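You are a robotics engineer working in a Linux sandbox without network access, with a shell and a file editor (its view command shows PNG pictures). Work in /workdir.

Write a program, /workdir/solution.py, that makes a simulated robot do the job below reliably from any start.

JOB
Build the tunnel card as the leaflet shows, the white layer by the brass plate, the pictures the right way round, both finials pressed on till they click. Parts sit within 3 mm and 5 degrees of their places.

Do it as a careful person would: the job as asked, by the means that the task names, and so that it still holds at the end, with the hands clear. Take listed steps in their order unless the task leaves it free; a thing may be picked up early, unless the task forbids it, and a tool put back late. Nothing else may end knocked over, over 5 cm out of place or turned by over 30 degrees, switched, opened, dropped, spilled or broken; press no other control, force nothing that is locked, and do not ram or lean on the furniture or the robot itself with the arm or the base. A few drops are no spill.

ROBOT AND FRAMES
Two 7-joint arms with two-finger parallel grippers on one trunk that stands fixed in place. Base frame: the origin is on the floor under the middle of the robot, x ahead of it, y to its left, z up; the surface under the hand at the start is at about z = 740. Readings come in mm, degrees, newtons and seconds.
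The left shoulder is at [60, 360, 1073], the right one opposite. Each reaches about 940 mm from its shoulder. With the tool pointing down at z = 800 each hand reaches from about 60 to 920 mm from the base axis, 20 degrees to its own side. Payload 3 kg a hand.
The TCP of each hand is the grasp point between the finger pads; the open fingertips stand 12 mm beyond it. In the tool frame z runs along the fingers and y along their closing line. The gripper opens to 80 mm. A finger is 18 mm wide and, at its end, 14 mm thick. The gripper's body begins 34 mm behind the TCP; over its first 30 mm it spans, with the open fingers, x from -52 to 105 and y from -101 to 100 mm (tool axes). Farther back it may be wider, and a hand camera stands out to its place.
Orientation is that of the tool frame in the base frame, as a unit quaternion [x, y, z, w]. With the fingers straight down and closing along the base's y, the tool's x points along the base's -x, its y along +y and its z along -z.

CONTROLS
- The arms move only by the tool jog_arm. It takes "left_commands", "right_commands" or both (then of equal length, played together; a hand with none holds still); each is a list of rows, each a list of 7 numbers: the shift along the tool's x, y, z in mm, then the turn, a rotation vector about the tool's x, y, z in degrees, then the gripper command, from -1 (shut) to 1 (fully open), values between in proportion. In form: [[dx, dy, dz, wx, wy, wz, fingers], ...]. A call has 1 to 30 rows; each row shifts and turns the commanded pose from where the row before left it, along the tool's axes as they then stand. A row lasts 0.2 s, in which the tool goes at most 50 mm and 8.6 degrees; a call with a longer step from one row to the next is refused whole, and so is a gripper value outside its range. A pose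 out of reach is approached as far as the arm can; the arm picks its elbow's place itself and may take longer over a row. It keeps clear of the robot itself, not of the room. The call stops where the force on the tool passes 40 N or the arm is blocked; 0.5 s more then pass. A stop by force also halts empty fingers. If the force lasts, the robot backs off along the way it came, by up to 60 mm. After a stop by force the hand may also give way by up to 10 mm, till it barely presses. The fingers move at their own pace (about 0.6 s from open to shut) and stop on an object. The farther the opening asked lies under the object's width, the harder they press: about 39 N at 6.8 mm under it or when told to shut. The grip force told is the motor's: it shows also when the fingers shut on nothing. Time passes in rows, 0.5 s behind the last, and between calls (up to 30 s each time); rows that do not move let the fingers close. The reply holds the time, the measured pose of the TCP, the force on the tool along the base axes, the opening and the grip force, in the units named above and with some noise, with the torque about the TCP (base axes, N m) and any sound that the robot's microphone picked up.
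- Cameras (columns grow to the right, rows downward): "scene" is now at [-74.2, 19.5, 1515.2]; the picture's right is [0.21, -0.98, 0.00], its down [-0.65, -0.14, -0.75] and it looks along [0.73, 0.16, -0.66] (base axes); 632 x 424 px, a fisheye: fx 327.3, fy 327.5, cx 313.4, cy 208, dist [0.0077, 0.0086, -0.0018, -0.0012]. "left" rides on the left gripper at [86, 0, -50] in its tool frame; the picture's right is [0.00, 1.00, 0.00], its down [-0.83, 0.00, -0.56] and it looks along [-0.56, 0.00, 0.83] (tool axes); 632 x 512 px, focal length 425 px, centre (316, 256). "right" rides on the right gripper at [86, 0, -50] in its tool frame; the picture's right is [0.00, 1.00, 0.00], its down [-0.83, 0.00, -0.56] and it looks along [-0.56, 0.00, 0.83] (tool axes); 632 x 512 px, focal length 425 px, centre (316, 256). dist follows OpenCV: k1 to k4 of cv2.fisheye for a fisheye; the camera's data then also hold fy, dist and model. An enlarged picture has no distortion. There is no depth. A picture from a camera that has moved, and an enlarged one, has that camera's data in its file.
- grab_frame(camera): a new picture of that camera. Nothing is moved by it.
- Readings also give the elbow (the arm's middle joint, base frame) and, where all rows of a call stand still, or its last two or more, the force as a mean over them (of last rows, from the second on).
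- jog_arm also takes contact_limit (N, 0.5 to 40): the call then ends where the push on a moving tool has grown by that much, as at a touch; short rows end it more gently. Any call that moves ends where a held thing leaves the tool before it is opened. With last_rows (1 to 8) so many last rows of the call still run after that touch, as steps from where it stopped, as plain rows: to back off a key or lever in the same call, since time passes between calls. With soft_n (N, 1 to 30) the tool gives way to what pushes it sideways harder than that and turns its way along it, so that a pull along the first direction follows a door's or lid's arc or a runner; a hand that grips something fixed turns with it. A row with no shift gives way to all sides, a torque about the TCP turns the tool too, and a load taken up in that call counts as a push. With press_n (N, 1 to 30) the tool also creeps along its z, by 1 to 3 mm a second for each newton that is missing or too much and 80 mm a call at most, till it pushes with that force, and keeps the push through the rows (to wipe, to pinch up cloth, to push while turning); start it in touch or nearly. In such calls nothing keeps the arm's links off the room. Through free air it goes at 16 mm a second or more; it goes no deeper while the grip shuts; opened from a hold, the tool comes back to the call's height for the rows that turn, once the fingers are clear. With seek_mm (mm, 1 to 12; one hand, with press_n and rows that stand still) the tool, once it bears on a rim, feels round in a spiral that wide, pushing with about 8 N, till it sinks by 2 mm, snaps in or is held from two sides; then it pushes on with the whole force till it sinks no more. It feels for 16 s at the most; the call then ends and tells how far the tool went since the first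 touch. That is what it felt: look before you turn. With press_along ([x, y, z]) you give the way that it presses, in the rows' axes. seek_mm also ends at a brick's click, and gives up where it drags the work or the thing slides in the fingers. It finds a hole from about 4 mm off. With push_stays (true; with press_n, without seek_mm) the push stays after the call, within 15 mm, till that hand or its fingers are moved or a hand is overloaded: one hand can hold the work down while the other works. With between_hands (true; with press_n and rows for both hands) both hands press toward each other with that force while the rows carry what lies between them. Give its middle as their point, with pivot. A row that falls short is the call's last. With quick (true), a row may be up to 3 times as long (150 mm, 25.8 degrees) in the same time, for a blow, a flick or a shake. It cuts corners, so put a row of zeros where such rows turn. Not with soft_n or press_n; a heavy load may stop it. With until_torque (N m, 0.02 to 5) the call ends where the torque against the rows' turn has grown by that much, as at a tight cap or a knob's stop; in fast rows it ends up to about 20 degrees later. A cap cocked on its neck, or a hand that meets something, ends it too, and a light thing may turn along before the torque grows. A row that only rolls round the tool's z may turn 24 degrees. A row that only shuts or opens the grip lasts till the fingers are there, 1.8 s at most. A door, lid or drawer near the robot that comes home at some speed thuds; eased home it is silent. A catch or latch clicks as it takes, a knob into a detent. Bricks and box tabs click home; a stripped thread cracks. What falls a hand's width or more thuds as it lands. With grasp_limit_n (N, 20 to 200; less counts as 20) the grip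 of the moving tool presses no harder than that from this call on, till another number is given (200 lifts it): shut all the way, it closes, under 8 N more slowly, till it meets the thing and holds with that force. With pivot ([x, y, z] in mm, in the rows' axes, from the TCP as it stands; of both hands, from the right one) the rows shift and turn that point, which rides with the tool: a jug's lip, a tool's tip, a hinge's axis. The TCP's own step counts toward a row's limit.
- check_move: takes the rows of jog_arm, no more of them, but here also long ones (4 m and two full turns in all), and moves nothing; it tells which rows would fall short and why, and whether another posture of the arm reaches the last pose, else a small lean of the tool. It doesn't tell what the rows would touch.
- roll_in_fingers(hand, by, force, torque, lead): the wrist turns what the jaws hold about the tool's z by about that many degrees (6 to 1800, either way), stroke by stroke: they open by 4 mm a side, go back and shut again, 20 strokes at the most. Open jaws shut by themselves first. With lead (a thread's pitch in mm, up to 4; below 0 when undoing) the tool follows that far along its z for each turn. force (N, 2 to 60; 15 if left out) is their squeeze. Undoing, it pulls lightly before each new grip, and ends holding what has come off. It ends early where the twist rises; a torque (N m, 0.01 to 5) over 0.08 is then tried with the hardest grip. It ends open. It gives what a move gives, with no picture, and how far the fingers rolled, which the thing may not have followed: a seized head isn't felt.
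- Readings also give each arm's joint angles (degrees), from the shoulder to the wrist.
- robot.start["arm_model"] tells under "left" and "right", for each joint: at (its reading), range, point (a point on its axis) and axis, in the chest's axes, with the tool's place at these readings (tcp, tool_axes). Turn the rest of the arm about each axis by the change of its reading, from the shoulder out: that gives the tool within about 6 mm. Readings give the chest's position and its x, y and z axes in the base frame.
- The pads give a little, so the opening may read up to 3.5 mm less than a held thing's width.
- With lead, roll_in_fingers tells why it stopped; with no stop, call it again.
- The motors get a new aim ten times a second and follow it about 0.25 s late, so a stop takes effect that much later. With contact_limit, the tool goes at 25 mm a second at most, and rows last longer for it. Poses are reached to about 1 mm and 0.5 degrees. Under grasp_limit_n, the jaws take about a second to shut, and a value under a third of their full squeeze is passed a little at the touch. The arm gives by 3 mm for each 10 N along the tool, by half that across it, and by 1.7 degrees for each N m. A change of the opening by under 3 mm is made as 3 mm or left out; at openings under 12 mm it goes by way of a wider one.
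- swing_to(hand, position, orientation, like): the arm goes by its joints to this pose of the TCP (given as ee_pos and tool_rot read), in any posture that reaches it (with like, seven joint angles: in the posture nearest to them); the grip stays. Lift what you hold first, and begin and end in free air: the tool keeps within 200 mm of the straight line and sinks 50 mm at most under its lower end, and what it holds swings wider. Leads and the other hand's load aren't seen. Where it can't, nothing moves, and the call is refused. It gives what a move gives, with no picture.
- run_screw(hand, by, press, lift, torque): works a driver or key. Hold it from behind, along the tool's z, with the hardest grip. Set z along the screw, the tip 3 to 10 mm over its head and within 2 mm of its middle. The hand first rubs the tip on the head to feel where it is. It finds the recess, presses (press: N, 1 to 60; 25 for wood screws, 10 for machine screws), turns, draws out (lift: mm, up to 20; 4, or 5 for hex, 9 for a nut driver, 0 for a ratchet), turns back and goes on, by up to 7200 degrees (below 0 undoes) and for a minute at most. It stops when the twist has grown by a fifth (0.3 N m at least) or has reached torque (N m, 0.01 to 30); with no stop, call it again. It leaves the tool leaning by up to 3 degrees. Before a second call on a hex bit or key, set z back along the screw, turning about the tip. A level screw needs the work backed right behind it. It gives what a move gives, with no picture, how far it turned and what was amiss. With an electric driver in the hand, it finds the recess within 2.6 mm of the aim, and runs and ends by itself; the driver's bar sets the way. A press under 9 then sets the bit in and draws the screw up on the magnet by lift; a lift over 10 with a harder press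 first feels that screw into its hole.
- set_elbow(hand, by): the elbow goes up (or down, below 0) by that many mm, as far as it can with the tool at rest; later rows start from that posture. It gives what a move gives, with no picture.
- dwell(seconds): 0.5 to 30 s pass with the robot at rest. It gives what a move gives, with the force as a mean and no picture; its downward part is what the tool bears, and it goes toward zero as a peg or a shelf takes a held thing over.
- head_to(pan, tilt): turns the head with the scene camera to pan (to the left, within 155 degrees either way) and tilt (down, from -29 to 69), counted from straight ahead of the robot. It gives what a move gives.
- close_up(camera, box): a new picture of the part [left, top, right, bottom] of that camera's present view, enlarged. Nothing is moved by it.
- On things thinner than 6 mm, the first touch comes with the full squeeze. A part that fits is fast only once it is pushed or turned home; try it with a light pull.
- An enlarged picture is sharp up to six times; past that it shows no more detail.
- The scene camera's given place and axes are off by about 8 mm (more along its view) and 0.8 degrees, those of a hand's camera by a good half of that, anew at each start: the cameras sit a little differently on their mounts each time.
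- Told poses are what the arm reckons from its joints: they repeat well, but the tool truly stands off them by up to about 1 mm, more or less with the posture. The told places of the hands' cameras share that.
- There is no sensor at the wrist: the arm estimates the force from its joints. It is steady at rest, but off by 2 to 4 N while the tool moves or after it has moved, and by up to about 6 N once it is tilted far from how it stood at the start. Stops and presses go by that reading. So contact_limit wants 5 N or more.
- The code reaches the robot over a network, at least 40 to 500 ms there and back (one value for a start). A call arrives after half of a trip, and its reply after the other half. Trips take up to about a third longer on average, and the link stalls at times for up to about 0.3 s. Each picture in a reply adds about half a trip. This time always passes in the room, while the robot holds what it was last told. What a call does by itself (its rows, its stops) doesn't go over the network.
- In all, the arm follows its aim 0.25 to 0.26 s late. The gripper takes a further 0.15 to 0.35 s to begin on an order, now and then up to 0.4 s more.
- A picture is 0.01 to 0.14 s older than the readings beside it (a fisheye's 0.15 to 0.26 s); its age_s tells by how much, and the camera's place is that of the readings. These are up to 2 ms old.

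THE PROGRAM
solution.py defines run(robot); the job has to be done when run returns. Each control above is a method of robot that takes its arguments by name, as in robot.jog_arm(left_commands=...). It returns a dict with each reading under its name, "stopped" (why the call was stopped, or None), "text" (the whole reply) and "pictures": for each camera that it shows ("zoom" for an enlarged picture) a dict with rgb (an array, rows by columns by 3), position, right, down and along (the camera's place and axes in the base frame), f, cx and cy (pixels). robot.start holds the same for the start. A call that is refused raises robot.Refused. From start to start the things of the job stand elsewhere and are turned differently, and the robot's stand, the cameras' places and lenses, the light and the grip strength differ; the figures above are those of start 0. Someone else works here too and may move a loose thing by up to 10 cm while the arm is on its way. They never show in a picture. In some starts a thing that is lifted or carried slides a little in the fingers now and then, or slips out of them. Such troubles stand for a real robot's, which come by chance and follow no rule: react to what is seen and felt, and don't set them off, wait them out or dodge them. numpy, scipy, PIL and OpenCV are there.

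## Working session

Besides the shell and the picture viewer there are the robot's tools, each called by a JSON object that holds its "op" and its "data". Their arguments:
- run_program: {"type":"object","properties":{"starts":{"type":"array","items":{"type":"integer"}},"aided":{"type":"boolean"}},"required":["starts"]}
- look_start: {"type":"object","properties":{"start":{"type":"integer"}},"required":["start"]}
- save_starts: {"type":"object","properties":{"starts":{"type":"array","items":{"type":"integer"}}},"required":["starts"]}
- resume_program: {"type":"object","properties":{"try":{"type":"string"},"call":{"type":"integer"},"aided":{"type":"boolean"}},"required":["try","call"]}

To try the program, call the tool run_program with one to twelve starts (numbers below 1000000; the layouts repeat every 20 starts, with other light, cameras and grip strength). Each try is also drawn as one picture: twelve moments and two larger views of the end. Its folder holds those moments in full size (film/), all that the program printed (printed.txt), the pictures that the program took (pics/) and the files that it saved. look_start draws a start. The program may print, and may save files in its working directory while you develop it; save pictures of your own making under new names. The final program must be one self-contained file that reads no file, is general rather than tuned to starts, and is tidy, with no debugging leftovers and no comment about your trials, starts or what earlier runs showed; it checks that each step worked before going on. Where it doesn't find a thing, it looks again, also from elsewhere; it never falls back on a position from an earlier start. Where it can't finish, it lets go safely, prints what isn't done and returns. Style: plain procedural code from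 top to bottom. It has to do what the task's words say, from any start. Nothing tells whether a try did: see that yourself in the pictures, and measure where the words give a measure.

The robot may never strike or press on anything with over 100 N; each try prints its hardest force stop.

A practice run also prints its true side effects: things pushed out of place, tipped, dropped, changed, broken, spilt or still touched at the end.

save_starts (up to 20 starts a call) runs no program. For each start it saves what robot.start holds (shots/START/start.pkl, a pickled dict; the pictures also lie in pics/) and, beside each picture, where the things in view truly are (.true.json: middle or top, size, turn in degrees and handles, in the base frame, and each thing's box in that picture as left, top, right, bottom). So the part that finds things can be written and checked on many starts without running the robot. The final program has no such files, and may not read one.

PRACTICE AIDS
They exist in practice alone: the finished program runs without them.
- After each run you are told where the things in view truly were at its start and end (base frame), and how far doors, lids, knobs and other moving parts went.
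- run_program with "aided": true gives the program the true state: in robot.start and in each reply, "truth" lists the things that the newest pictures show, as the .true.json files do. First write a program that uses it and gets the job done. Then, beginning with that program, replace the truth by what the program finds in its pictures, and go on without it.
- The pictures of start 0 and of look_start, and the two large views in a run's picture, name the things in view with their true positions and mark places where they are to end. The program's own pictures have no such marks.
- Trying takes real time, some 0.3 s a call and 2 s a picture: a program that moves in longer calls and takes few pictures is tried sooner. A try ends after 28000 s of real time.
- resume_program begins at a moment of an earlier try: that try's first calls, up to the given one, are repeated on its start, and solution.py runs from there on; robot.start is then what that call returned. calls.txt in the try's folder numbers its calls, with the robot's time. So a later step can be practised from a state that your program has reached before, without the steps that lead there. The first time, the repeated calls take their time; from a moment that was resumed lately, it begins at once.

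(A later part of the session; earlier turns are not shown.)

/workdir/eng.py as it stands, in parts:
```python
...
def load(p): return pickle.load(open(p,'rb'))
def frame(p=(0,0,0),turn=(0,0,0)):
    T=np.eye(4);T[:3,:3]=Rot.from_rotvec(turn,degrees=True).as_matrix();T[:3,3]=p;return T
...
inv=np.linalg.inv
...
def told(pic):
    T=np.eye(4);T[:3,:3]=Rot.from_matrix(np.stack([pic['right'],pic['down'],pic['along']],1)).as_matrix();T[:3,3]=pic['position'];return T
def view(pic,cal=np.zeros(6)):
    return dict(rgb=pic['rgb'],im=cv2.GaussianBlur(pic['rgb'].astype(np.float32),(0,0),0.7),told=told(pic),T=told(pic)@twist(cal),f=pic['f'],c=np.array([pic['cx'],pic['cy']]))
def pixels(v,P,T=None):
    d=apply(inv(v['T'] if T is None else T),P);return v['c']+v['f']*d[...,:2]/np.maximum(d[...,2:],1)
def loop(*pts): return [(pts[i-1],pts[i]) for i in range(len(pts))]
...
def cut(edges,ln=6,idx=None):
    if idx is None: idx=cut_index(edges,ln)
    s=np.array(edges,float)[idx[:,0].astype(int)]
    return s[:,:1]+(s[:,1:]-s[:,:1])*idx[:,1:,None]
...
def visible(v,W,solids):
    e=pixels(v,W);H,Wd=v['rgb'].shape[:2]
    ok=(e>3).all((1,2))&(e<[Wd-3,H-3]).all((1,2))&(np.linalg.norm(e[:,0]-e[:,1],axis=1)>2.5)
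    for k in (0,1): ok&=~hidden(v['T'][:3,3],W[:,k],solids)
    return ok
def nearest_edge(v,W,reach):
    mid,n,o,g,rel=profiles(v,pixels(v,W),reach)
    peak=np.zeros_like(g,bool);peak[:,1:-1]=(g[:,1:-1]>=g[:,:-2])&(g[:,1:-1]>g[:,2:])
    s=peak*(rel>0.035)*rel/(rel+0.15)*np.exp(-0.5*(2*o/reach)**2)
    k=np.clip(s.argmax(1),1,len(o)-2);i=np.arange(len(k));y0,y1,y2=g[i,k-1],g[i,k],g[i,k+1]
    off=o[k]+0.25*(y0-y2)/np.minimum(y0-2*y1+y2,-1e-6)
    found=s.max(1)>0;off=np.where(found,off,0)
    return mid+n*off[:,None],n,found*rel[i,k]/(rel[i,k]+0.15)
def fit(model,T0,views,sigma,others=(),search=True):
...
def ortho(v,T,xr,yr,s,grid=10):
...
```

View /workdir/v/a.png

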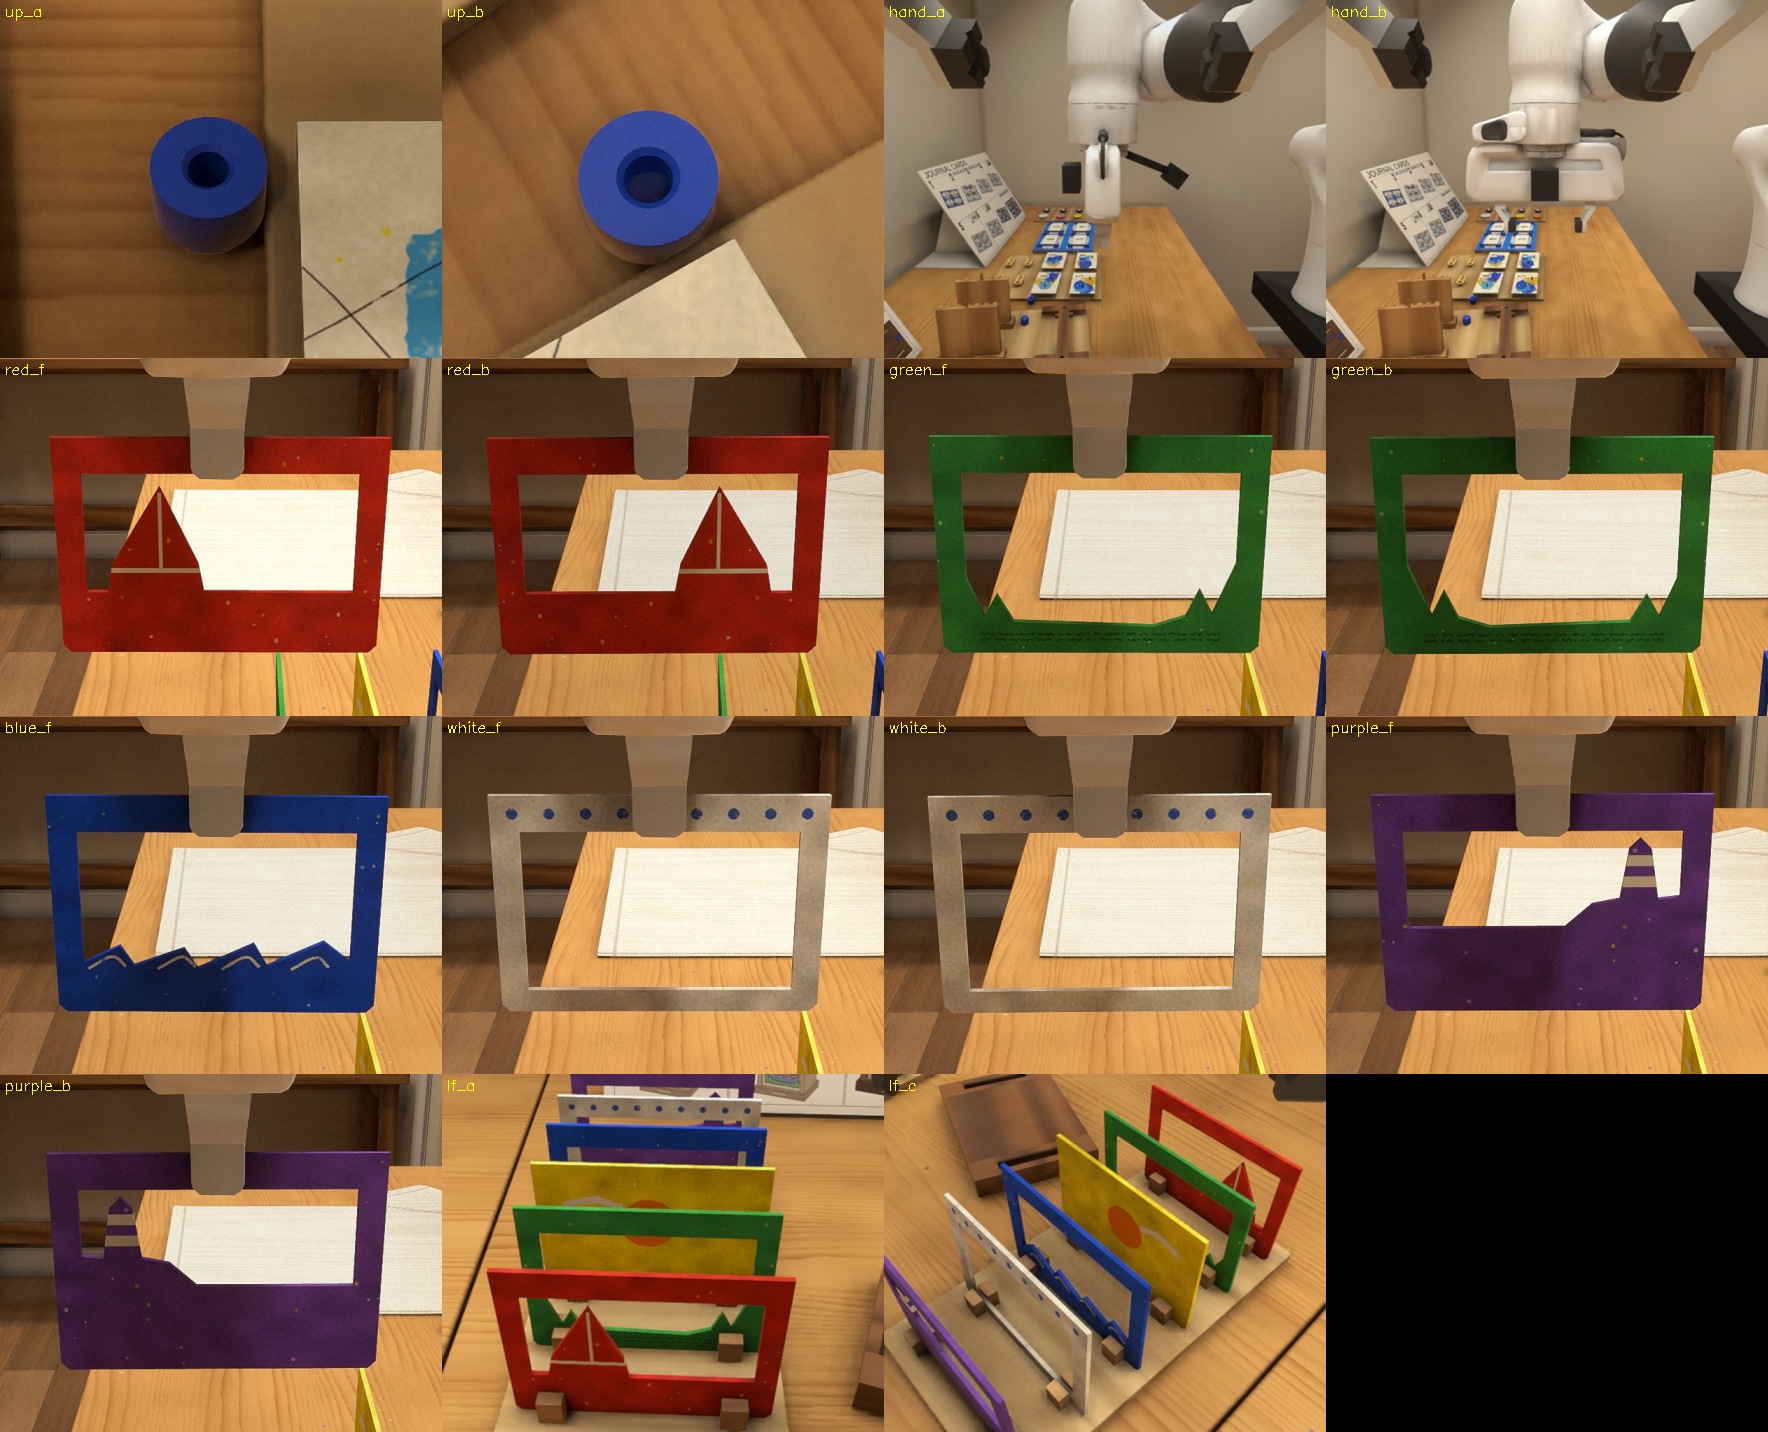

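```bash
cd /workdir; cat > t6.py <<'E'
from eng import *
R='/workdir/runs/008_start12/'
out=[(-60,0),(60,0),(60,-81),(57,-84),(-57,-84),(-60,-81)]
E=[]
for y in (-1.5,1.5): E+=loop(*[(x,y,z) for x,z in out])
m=(cut(E),[(-60,60,-1.5,1.5,-84,0)]);ims=[]
F=np.eye(4);F[:3,:3]=np.array([[1,0,0],[0,0,1],[0,-1,0]]).T;F[:3,3]=[0,-1.5,0]
for n in ('red','green','blue','white','purple'):
    v=view(load(R+n+'_f.pkl'));o=fit(m,frame([560,100,979]),[v],[5,5,5,1,1,1]);print(n,o['d'],o['good'])
    ims.append(ortho(v,o['T']@F,(-63,63),(-87,4),5,10))
    im=ortho(v,o['T']@F,(-63,63),(-87,4),10,0).astype(float);b,g,r=im[...,0],im[...,1],im[...,2]
    mk={'red':r>2.6*g+10,'green':g>r*1.2,'blue':b>r*1.3,'purple':(b>g*1.25),'white':r*0>1}[n].astype(np.uint8)
    mk=cv2.morphologyEx(mk,cv2.MORPH_OPEN,np.ones((3,3)))
    cs,h=cv2.findContours(mk,cv2.RETR_CCOMP,cv2.CHAIN_APPROX_NONE)
    for c in cs:
        if 20000<cv2.contourArea(c)<900000: print(n,[(round(p[0]/10-63,1),round(4-p[1]/10,1)) for p in cv2.approxPolyDP(c,7,True)[:,0].tolist()])
v=view(load('/workdir/runs/007_start0/lay_a.pkl'));o=fit(m,frame([600,100,979]),[v],[5,5,5,1,1,1]);print(o['d'],o['good'])
v=view(load('/workdir/runs/004_start0/st_az.pkl'),np.array([5.32,-3.19,-5.67,-0.33,-0.05,0]))
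ims.append(ortho(v,frame([668,206,833],[0,0,-88])@F,(-63,63),(-87,4),5,10))
cv2.imwrite('v/a.png',np.vstack([np.hstack(ims[:3]),np.hstack(ims[3:])]))
E
python3 t6.py
```

```text
red [ 0.29  3.9  -3.8  -0.35  0.02 -0.38] 0.8764044943820225
red [(-21.8, -17.9), (-40.1, -48.9), (-22.8, -48.9), (-22.5, -19.7), (-21.0, -20.1), (-21.1, -48.8), (-8.0, -48.8)]
red [(60.0, 0.0), (51.8, 1.2), (8.6, -0.2), (8.2, -12.8), (49.8, -13.0), (49.5, -58.2), (-5.8, -58.3), (-7.5, -51.2), (-40.4, -51.2), (-42.2, -57.7), (-49.6, -57.4), (-49.7, -13.1), (-10.1, -12.7), (-10.8, 0.2), (-59.8, 0.1), (-59.9, -81.0), (-57.0, -83.9), (57.0, -83.7), (59.8, -80.8)]
green [-0.81  4.14 -3.63 -0.56 -0.02 -0.54] 0.8764044943820225
green [(59.8, 0.4), (9.4, 0.2), (9.1, -12.5), (47.8, -12.6), (49.9, -13.4), (49.9, -46.8), (42.2, -66.5), (41.1, -66.5), (36.6, -57.8), (31.8, -68.0), (17.2, -72.0), (-32.5, -70.1), (-38.6, -59.8), (-43.8, -67.6), (-49.6, -52.5), (-49.7, -13.3), (-9.6, -12.5), (-10.0, 0.2), (-59.7, 0.6), (-59.9, -81.0), (-56.6, -83.9), (56.9, -83.6), (59.7, -80.6)]
blue [-0.57  3.58 -4.13 -0.12  0.24 -0.55] 0.8651685393258427
blue [(60.0, 0.3), (50.9, 1.0), (9.6, 0.0), (8.7, -12.5), (49.8, -13.1), (49.5, -61.6), (39.3, -54.2), (18.8, -64.0), (13.3, -55.3), (-8.2, -65.6), (-12.6, -61.8), (-21.8, -66.6), (-22.2, -65.2), (-14.7, -60.5), (-12.0, -60.2), (-9.0, -62.4), (-12.0, -57.3), (-30.4, -64.0), (-35.8, -56.4), (-49.6, -62.4), (-49.7, -13.3), (-9.3, -12.4), (-10.1, 0.2), (-59.6, 0.6), (-59.7, -81.2), (-56.9, -83.8), (57.0, -83.6), (59.5, -81.1)]
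white [-0.42  3.54 -3.81 -0.14  0.02 -0.07] 0.9550561797752809
purple [-0.82  3.91 -3.68 -0.12 -0.24 -0.42] 0.8651685393258427
purple [(59.7, 0.7), (10.1, 0.4), (9.3, -12.6), (49.6, -12.8), (49.8, -37.1), (41.7, -38.1), (40.7, -34.2), (29.2, -34.2), (27.8, -38.3), (17.7, -40.4), (7.6, -49.3), (-17.6, -49.4), (-49.7, -48.4), (-49.7, -13.4), (-9.1, -12.5), (-9.7, 0.4), (-59.6, 0.6), (-60.0, -54.7), (-58.8, -55.0), (-60.0, -56.0), (-59.7, -81.2), (-57.0, -83.8), (57.3, -83.4), (59.6, -81.0)]
[-1.64 -0.02 -3.71 -0.38 -0.24  0.13] 0.651685393258427
```

View /workdir/v/a.png

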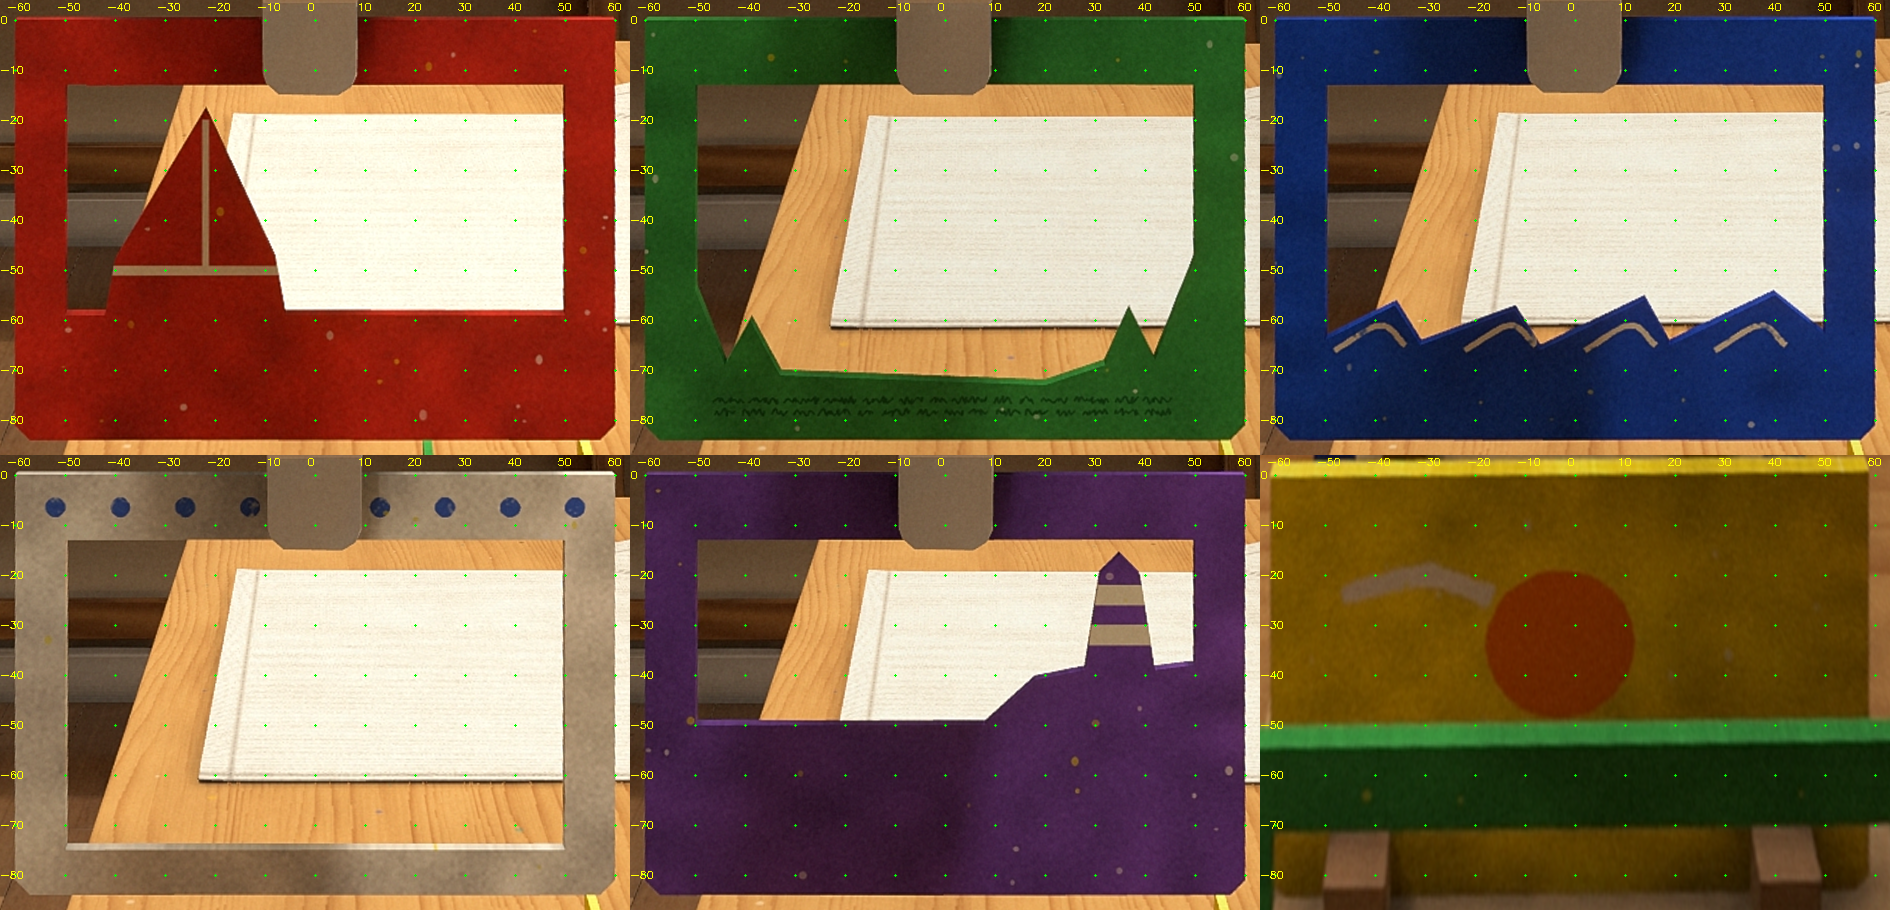

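```bash
cd /workdir; cat > t7.py <<'E'
from eng import *
import glob
cR=np.array([1.53,2.69,2.19,-0.28,-0.33,0.26])
for h,pat in (('right',['runs/007_start0/g*.pkl','runs/007_start0/lay*.pkl','runs/008_start12/*_f.pkl','runs/008_start12/up*.pkl']),('left',['runs/007_start0/l[012].pkl','runs/007_start0/side*.pkl','runs/008_start12/hand*.pkl'])):
    D=[]
    for f in sum([glob.glob(p) for p in pat],[]):
        p=load(f);r=p['r'];T=np.eye(4);T[:3,:3]=Rot.from_quat(r[h+'_tool_rot']).as_matrix();T[:3,3]=r[h+'_ee_pos']
        M=inv(T)@told(p);D.append(np.r_[M[:3,3],np.degrees(np.arctan2(-M[0,2],M[2,2])),M[1,2]*57.3,M[0,0]*57.3])
    print(h,np.median(D,0),np.std(D,0))
# finial: free dims
v=view(load('runs/004_start0/fin.pkl'),cR);V=[v,view(load('runs/005_start0/tR4z.pkl'),cR),view(load('runs/005_start0/tR1z.pkl'),cR)]
def model(d,eye):
    rt,r,hs,H=d;E=[];a0=np.arctan2(eye[1],eye[0])
    ring=lambda r,z,a,b,n:[tuple((r*np.cos(t),r*np.sin(t),z) for t in (a0+a+(b-a)*k/n,a0+a+(b-a)*(k+1)/n)) for k in range(n)]
    E+=ring(rt,0,0,2*np.pi,32)+ring(r,-H,-1.4,1.4,16)
    s=np.arccos(8/np.hypot(*eye[:2]))
    for sg in(-1,1):
        x,y=np.cos(a0+sg*s),np.sin(a0+sg*s);E+=[((r*x,r*y,-hs-1-k*2),(r*x,r*y,-hs-3-k*2)) for k in range(4)]
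    return np.array(E)
for c0 in ([736,-162,764],[766,-191,764]):
    x=np.r_[c0,6.2,8,15.];eye=v['T'][:3,3]-c0
    f=lambda x:model([x[3],x[4],4,x[5]],eye)+x[:3]
    for reach in (20,10,5,3):
        q,n,w=nearest_edge(v,f(x),reach)
        o=least_squares(lambda x:np.r_[((pixels(v,f(x).mean(1))-q)*n).sum(1)*w,(x[4]-8)*100],x,loss='cauchy');x=o.x
    print(x,np.median(abs(o.fun)))
F=np.eye(4);d=v['T'][:3,3]-x[:3];d[2]=0;d/=np.linalg.norm(d);F[:3,:3]=np.array([np.cross([0,0,1],d),[0,0,1],d]).T;F[:3,3]=x[:3]
a=ortho(v,F,(-12,12),(-22,6),18,2)
cv2.imwrite('v/a.png',a)
E
python3 t7.py
```

```text
right [ 86.03  -0.01 -50.13  34.12  -0.05  -0.1 ] [0.13 0.16 0.22 0.05 0.02 0.05]
left [ 86.09   0.07 -51.07  34.2   -0.01   0.03] [0.53 0.31 0.12 0.07 0.13 0.16]
[ 737.05 -161.22  761.05    6.55    8.     13.59] 0.10139086561286789
[ 767.74 -190.4   760.72    6.58    8.     13.64] 0.0798619964851097
```

View /workdir/v/a.png

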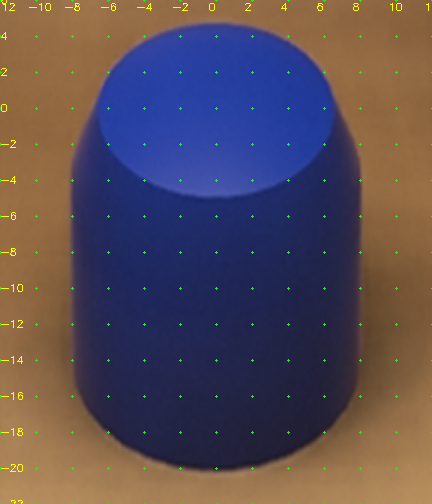

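```bash
cd /workdir; cat > t8.py <<'E'
from eng import *
cR=np.array([1.53,2.69,2.19,-0.28,-0.33,0.26])
V=[view(load('runs/004_start0/'+n+'.pkl'),cR) for n in ('fin','tb_az','tb_bz')]+[view(load(f'runs/005_start0/tR{i}z.pkl'),cR) for i in range(5)]
def model(d,eye):
    rt,r,rb,H=d;E=[];a0=np.arctan2(eye[1],eye[0])
    ring=lambda r,z,a,b,n:[tuple((r*np.cos(t),r*np.sin(t),z) for t in (a0+a+(b-a)*k/n,a0+a+(b-a)*(k+1)/n)) for k in range(n)]
    E+=ring(rt,0,0,2*np.pi,24)+ring(rb,-H,-1.2,1.2,12)
    s=np.arccos(8/np.hypot(*eye[:2]))
    for sg in(-1,1):
        x,y=np.cos(a0+sg*s),np.sin(a0+sg*s);E+=[((r*x,r*y,-5-k*4),(r*x,r*y,-9-k*4)) for k in range(2)]
    return np.array(E)
for c0 in ([736,-162,764],[766,-191,764]):
    x=np.r_[c0,6.45,7.9,7.9,14.,np.zeros(3*len(V))]
    f=lambda x,k:model(x[3:7],V[k]['T'][:3,3]-c0)+x[:3]+x[7+3*k:10+3*k]
    for reach in (8,6,4,3):
        ob=[]
        for k,v in enumerate(V):
            q,n,w=nearest_edge(v,f(x,k),reach*(2 if k==0 else 1));ob.append((q,n,w*visible(v,f(x,k),[])))
        o=least_squares(lambda x:np.concatenate([((pixels(v,f(x,k).mean(1))-q)*n).sum(1)*w/.3 for k,(v,(q,n,w)) in enumerate(zip(V,ob))]+[x[7:]/.4]),x,loss='soft_l1');x=o.x
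    print(x[:7],np.median(abs(o.fun)),x[7:])
E
python3 t8.py
```

```text
[ 736.12 -161.34  762.22    6.53    7.89    7.94   13.42] 0.22058319290144157 [-0.9  -0.34  0.36 -0.21 -0.07  0.36  0.08 -0.1  -0.47  0.31  0.09 -0.14  0.39  0.18 -0.    0.12  0.47  0.13 -0.19 -0.05 -0.29  0.01 -0.08  0.01]
[ 766.13 -190.42  762.32    6.54    7.86    7.93   13.43] 0.2146034601187763 [-1.1  -0.24  0.39 -0.15  0.03  0.    0.05 -0.12 -0.42  0.25  0.07 -0.09  0.34  0.08  0.1   0.12  0.37  0.22 -0.1  -0.05 -0.37 -0.03 -0.08  0.09]
```

```bash
cd /workdir && ls && cat eng.py && cat mot.py
```

```text
eng.py
fit0.py
geo.py
lib0.py
mont.py
mot.py
pics
runs
shots
solution.py
start0
t1.py
t2.py
t3.py
t4.py
t5.py
t6.py
t7.py
t8.py
v
import numpy as np, cv2, pickle
from scipy.spatial.transform import Rotation as Rot
from scipy.optimize import least_squares
from scipy.ndimage import maximum_filter1d, gaussian_filter1d
np.set_printoptions(precision=2,suppress=True,linewidth=200)
def load(p): return pickle.load(open(p,'rb'))
def frame(p=(0,0,0),turn=(0,0,0)):
    T=np.eye(4);T[:3,:3]=Rot.from_rotvec(turn,degrees=True).as_matrix();T[:3,3]=p;return T
def twist(d): return frame(d[:3],d[3:6])
def untwist(T): return np.r_[T[:3,3],Rot.from_matrix(T[:3,:3]).as_rotvec(degrees=True)]
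inv=np.linalg.inv
def apply(T,P): return np.asarray(P,float)@T[:3,:3].T+T[:3,3]
def told(pic):
    T=np.eye(4);T[:3,:3]=Rot.from_matrix(np.stack([pic['right'],pic['down'],pic['along']],1)).as_matrix();T[:3,3]=pic['position'];return T
def view(pic,cal=np.zeros(6)):
    return dict(rgb=pic['rgb'],im=cv2.GaussianBlur(pic['rgb'].astype(np.float32),(0,0),0.7),told=told(pic),T=told(pic)@twist(cal),f=pic['f'],c=np.array([pic['cx'],pic['cy']]))
def pixels(v,P,T=None):
    d=apply(inv(v['T'] if T is None else T),P);return v['c']+v['f']*d[...,:2]/np.maximum(d[...,2:],1)
def loop(*pts): return [(pts[i-1],pts[i]) for i in range(len(pts))]
def rect(x0,x1,y0,y1,z): return loop((x0,y0,z),(x1,y0,z),(x1,y1,z),(x0,y1,z))
def box_edges(x0,x1,y0,y1,z0,z1):
    return rect(x0,x1,y0,y1,z0)+rect(x0,x1,y0,y1,z1)+[((x,y,z0),(x,y,z1)) for x in (x0,x1) for y in (y0,y1)]
def cut_index(edges,ln):
    out=[]
    for i,(a,b) in enumerate(edges):
        L=np.linalg.norm(np.subtract(b,a));n=max(1,round(L/ln));m=min(0.15,0.8/L);t=np.linspace(m,1-m,n+1)
        out+=[(i,t[k],t[k+1]) for k in range(n)]
    return np.array(out)
def cut(edges,ln=6,idx=None):
    if idx is None: idx=cut_index(edges,ln)
    s=np.array(edges,float)[idx[:,0].astype(int)]
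    return s[:,:1]+(s[:,1:]-s[:,:1])*idx[:,1:,None]
def hidden(eye,P,solids):
    out=np.zeros(len(P),bool)
    for T,boxes in solids:
        Ti=inv(T);e=apply(Ti,eye);d=apply(Ti,P)-e;d[np.abs(d)<1e-9]=1e-9
        for b in boxes:
            t0=(np.array(b[0::2])+0.05-e)/d;t1=(np.array(b[1::2])-0.05-e)/d
            a=np.minimum(t0,t1).max(1);z=np.maximum(t0,t1).min(1)
            out|=(a<z)&(a<1)&(z>0)
    return out
def profiles(v,ends,reach):
    a,b=ends[:,0],ends[:,1];d=b-a;ln=np.linalg.norm(d,axis=1)+1e-9;n=np.stack([-d[:,1],d[:,0]],1)/ln[:,None]
    o=np.arange(-reach-1,reach+1.01,0.5);t=np.linspace(0,1,9)
    P=(a[:,None,None]+d[:,None,None]*t[:,None,None]+n[:,None,None]*o[:,None]-0.5).astype(np.float32).reshape(-1,len(o),2)
    V=cv2.remap(v['im'],P[...,0],P[...,1],cv2.INTER_LINEAR,borderMode=cv2.BORDER_REPLICATE).reshape(len(a),9,len(o),3).mean(1)
    g=np.linalg.norm(V[:,4:]-V[:,:-4],axis=-1)
    rel=g/(V[:,2:-2].mean(-1)+25)
    return (a+b)/2,n,o[2:-2],g,rel
def visible(v,W,solids):
    e=pixels(v,W);H,Wd=v['rgb'].shape[:2]
    ok=(e>3).all((1,2))&(e<[Wd-3,H-3]).all((1,2))&(np.linalg.norm(e[:,0]-e[:,1],axis=1)>2.5)
    for k in (0,1): ok&=~hidden(v['T'][:3,3],W[:,k],solids)
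    return ok
def nearest_edge(v,W,reach):
    mid,n,o,g,rel=profiles(v,pixels(v,W),reach)
    peak=np.zeros_like(g,bool);peak[:,1:-1]=(g[:,1:-1]>=g[:,:-2])&(g[:,1:-1]>g[:,2:])
    s=peak*(rel>0.035)*rel/(rel+0.15)*np.exp(-0.5*(2*o/reach)**2)
    k=np.clip(s.argmax(1),1,len(o)-2);i=np.arange(len(k));y0,y1,y2=g[i,k-1],g[i,k],g[i,k+1]
    off=o[k]+0.25*(y0-y2)/np.minimum(y0-2*y1+y2,-1e-6)
    found=s.max(1)>0;off=np.where(found,off,0)
    return mid+n*off[:,None],n,found*rel[i,k]/(rel[i,k]+0.15)
def fit(model,T0,views,sigma,others=(),search=True):
    E,boxes=model;sigma=np.array(sigma,float);x=np.zeros(6)
    pose=lambda x:T0@twist(x*sigma)
    def jac(v,M,n,x):
        p=pixels(v,apply(pose(x),M))
        return np.stack([((pixels(v,apply(pose(x+0.01*e),M))-p)*n).sum(1)/0.01 for e in np.eye(6)],1)
    def seen(v,x): return E[visible(v,apply(pose(x),E),[(pose(x),boxes),*others])]
    if search:
        rng=np.random.default_rng(0);Js=[];Ss=[]
        for v in views:
            e=seen(v,x)
            if len(e)==0: continue
            mid,n,o,g,rel=profiles(v,pixels(v,apply(T0,e)),60)
            Js.append(jac(v,e.mean(1),n,x));Ss.append(rel/(rel+0.15))
        J=np.vstack(Js);Sc=np.vstack(Ss);spread=np.linalg.norm(J,axis=1).mean();i=np.arange(len(J))
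        best=np.zeros((1,6));step=1.3
        while True:
            w=max(1,int(step*spread*0.5))
            B=gaussian_filter1d(maximum_filter1d(Sc,w,axis=1),max(w/2,.5),axis=1)
            X=np.vstack([best,best[rng.integers(len(best),size=4000)]+step*rng.normal(size=(4000,6))])
            k=np.clip(np.rint((X@J.T+60)*2).astype(int),0,len(o)-1)
            sc=B[i,k].mean(1)-0.002*(X**2).sum(1)
            best=X[np.argsort(-sc)[:40]]
            if step*spread<0.6:break
            step*=0.6
        x=best[0]
    for reach in (5,4,3,3):
        obs=[]
        for v in views:
            e=seen(v,x)
            if len(e): obs.append((v,e,*nearest_edge(v,apply(pose(x),e),reach)))
        for it in range(3):
            r=np.concatenate([((q-pixels(v,apply(pose(x),e.mean(1))))*n).sum(1) for v,e,q,n,w in obs])
            J=np.vstack([jac(v,e.mean(1),n,x) for v,e,q,n,w in obs]);w0=np.concatenate([o[4] for o in obs])
            w=w0/(1+(r/(reach/4))**2)/0.7**2
            Hs=J.T@(J*w[:,None])+np.eye(6)
            x=x+np.linalg.solve(Hs,J.T@(w*r)-x)
    good=((w0>0)&(np.abs(r)<1.0))
    return dict(T=pose(x),good=good.mean(),n=len(r),sd=np.sqrt(np.diag(inv(Hs)))*sigma,obs=obs,d=x*sigma,med=np.median(abs(r[w0>0])))
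def draw(v,model,T,others=(),s=2,im=None):
    if im is None: im=cv2.resize(v['rgb'][:,:,::-1],None,fx=s,fy=s,interpolation=cv2.INTER_CUBIC)
    W=apply(T,model[0]);W=W[visible(v,W,[(T,model[1]),*others])]
    for a,b in pixels(v,W):
        for t in (0.0,0.5,1):
            p=(a+(b-a)*t)*s-0.5
            cv2.circle(im,(int(round(p[0])),int(round(p[1]))),1 if s>1 else 0,(0,255,0),-1)
    return im
def ortho(v,T,xr,yr,s,grid=10):
    xs=np.arange(xr[0],xr[1],1/s)+.5/s;ys=np.arange(yr[1],yr[0],-1/s)-.5/s
    X,Y=np.meshgrid(xs,ys);P=apply(T,np.stack([X,Y,0*X],-1))
    uv=(pixels(v,P)-.5).astype(np.float32)
    im=cv2.remap(v['rgb'],uv[...,0],uv[...,1],cv2.INTER_CUBIC)[:,:,::-1].copy()
    if grid:
        for x in range(int(np.ceil(xr[0]/grid))*grid,int(xr[1])+1,grid):
            for y in range(int(np.ceil(yr[0]/grid))*grid,int(yr[1])+1,grid):
                cv2.circle(im,(int((x-xr[0])*s),int((yr[1]-y)*s)),1,(0,255,0),-1)
            cv2.putText(im,str(x),(int((x-xr[0])*s)-8,10),0,0.35,(0,255,255),1)
        for y in range(int(np.ceil(yr[0]/grid))*grid,int(yr[1])+1,grid):
            cv2.putText(im,str(y),(0,int((yr[1]-y)*s)+3),0,0.35,(0,255,255),1)
    return im
import math,types
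S=types.SimpleNamespace()
SIGN={'left':1,'right':-1}
def init(robot):
    S.robot=robot;S.r=robot.start;S.grip={'left':1.0,'right':1.0};S.cal={'left':np.zeros(6),'right':np.zeros(6)}
    S.model=robot.start.get('arm_model')
    S.chest=frame(robot.start['chest position'])
def tool(h):
    T=np.eye(4);T[:3,:3]=Rot.from_quat(S.r[h+'_tool_rot']).as_matrix();T[:3,3]=S.r[h+'_ee_pos'];return T
def down(p,yaw=0,pitch=0):
    return frame(p,[0,0,yaw])@frame(turn=[0,180-pitch,0])
def forward(h,q):
    m=S.model[h];R=np.eye(3);t=np.zeros(3)
    turns=Rot.from_rotvec(np.array(m['axis'])*np.subtract(q,m['at'])[:,None],degrees=True).as_matrix()
    for M,p in zip(turns,np.array(m['point'])):
        t=t+R@(p-M@p);R=R@M
    T=np.eye(4);T[:3,:3]=R@np.array(m['tool_axes']).T;T[:3,3]=R@m['tcp']+t
    return S.chest@T
def posture(h,T):
    lim=np.array(S.model[h]['range']);best=None
    az=math.degrees(math.atan2(360-SIGN[h]*T[1,3],T[0,3]-60));yaw=math.degrees(math.atan2(-T[0,1],T[1,1]))
    roll=(SIGN[h]*yaw+az+225)%360-225
    def res(q):
        over=np.maximum(0,np.maximum(lim[:,0]+10-q,q-lim[:,1]+10))
        return np.r_[untwist(inv(T)@forward(h,q))*[1,1,1,5,5,5],0.01*q[2],0.1*over]
    seed=np.clip([az,25,0,100,0,55,roll],lim[:,0]+2,lim[:,1]-2)
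    o=least_squares(res,seed,bounds=(lim[:,0]+1,lim[:,1]-1),xtol=1e-4,ftol=1e-4,max_nfev=60)
    return o.x,np.linalg.norm(o.fun[:6])
def swing(h,T):
    q,e=posture(h,T)
    t=S.r['t']
    S.r=S.robot.swing_to(hand=h,position=[float(x) for x in T[:3,3]],orientation=[float(x) for x in Rot.from_matrix(T[:3,:3]).as_quat()],like=[float(x) for x in q])
    print('swing',h,q.round(),round(e,1),'->',S.r[h+'_joint angles'],untwist(inv(T)@tool(h)),S.r['stopped'],round(S.r['t']-t,1))
def rows_to(T0,T1,g,step=40,turn=7):
    d=untwist(inv(T0)@T1);n=max(1,math.ceil(max(np.linalg.norm(d[:3])/step,np.linalg.norm(d[3:])/turn)))
    return [[*map(float,Rot.from_rotvec(-d[3:]*i/n,degrees=True).apply(d[:3]/n)),*map(float,d[3:]/n),g] for i in range(n)]
def jog(h,rows,**kw):
    for i in range(0,len(rows),30):
        S.r=S.robot.jog_arm(**{h+'_commands':rows[i:i+30]},**kw)
        if S.r['stopped']: print('stopped',S.r['stopped']);break
def move(h,T,step=40,turn=7,**kw):
    jog(h,rows_to(tool(h),T,S.grip[h],step,turn),**kw)
def fingers(h,w,**kw):
    S.grip[h]=float(np.clip(w/40-1,-1,1));jog(h,[[0,0,0,0,0,0,S.grip[h]]]*3,**kw);print('fingers',w,S.r[h+'_width'],S.r[h+'_grip_force'])
MOUNT=np.eye(4);MOUNT[:3,:3]=Rot.from_matrix(np.array([[0,1,0],[-0.827,0,-0.562],[-0.562,0,0.827]]).T).as_matrix();MOUNT[:3,3]=[86.1,0,-50.3]
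def eye_pose(target,dist,yaw,elev):
    T=down([0,0,0],yaw,55.8-elev);C=T@MOUNT;T[:3,3]=np.array(target)-dist*C[:3,2]-C[:3,3];return T
def shot(cam,name,box=None):
    r=S.robot.grab_frame(camera=cam) if box is None else S.robot.close_up(camera=cam,box=[int(b) for b in box])
    pic=dict(r['pictures']['zoom' if box is not None else cam]);pic['r']={k:v for k,v in S.r.items() if k not in('pictures','text')};pic['truth']=r.get('truth')
    cv2.imwrite(name+'.png',pic['rgb'][:,:,::-1]);pickle.dump(pic,open(name+'.pkl','wb'));return pic
def zoom(h,P,half,name):
    d=apply(inv(tool(h)@MOUNT@twist(S.cal[h])),P);u,v=np.array([316,256])+425*d[:2]/d[2];w=min(316,max(53,half*425/d[2]));hh=w*256/316
    u=np.clip(u,w,632-w);v=np.clip(v,hh,512-hh)
    return shot(h,name,[u-w,v-hh,u+w,v+hh])
def force(h): return np.array(S.r[h+'_contact_force'])
```

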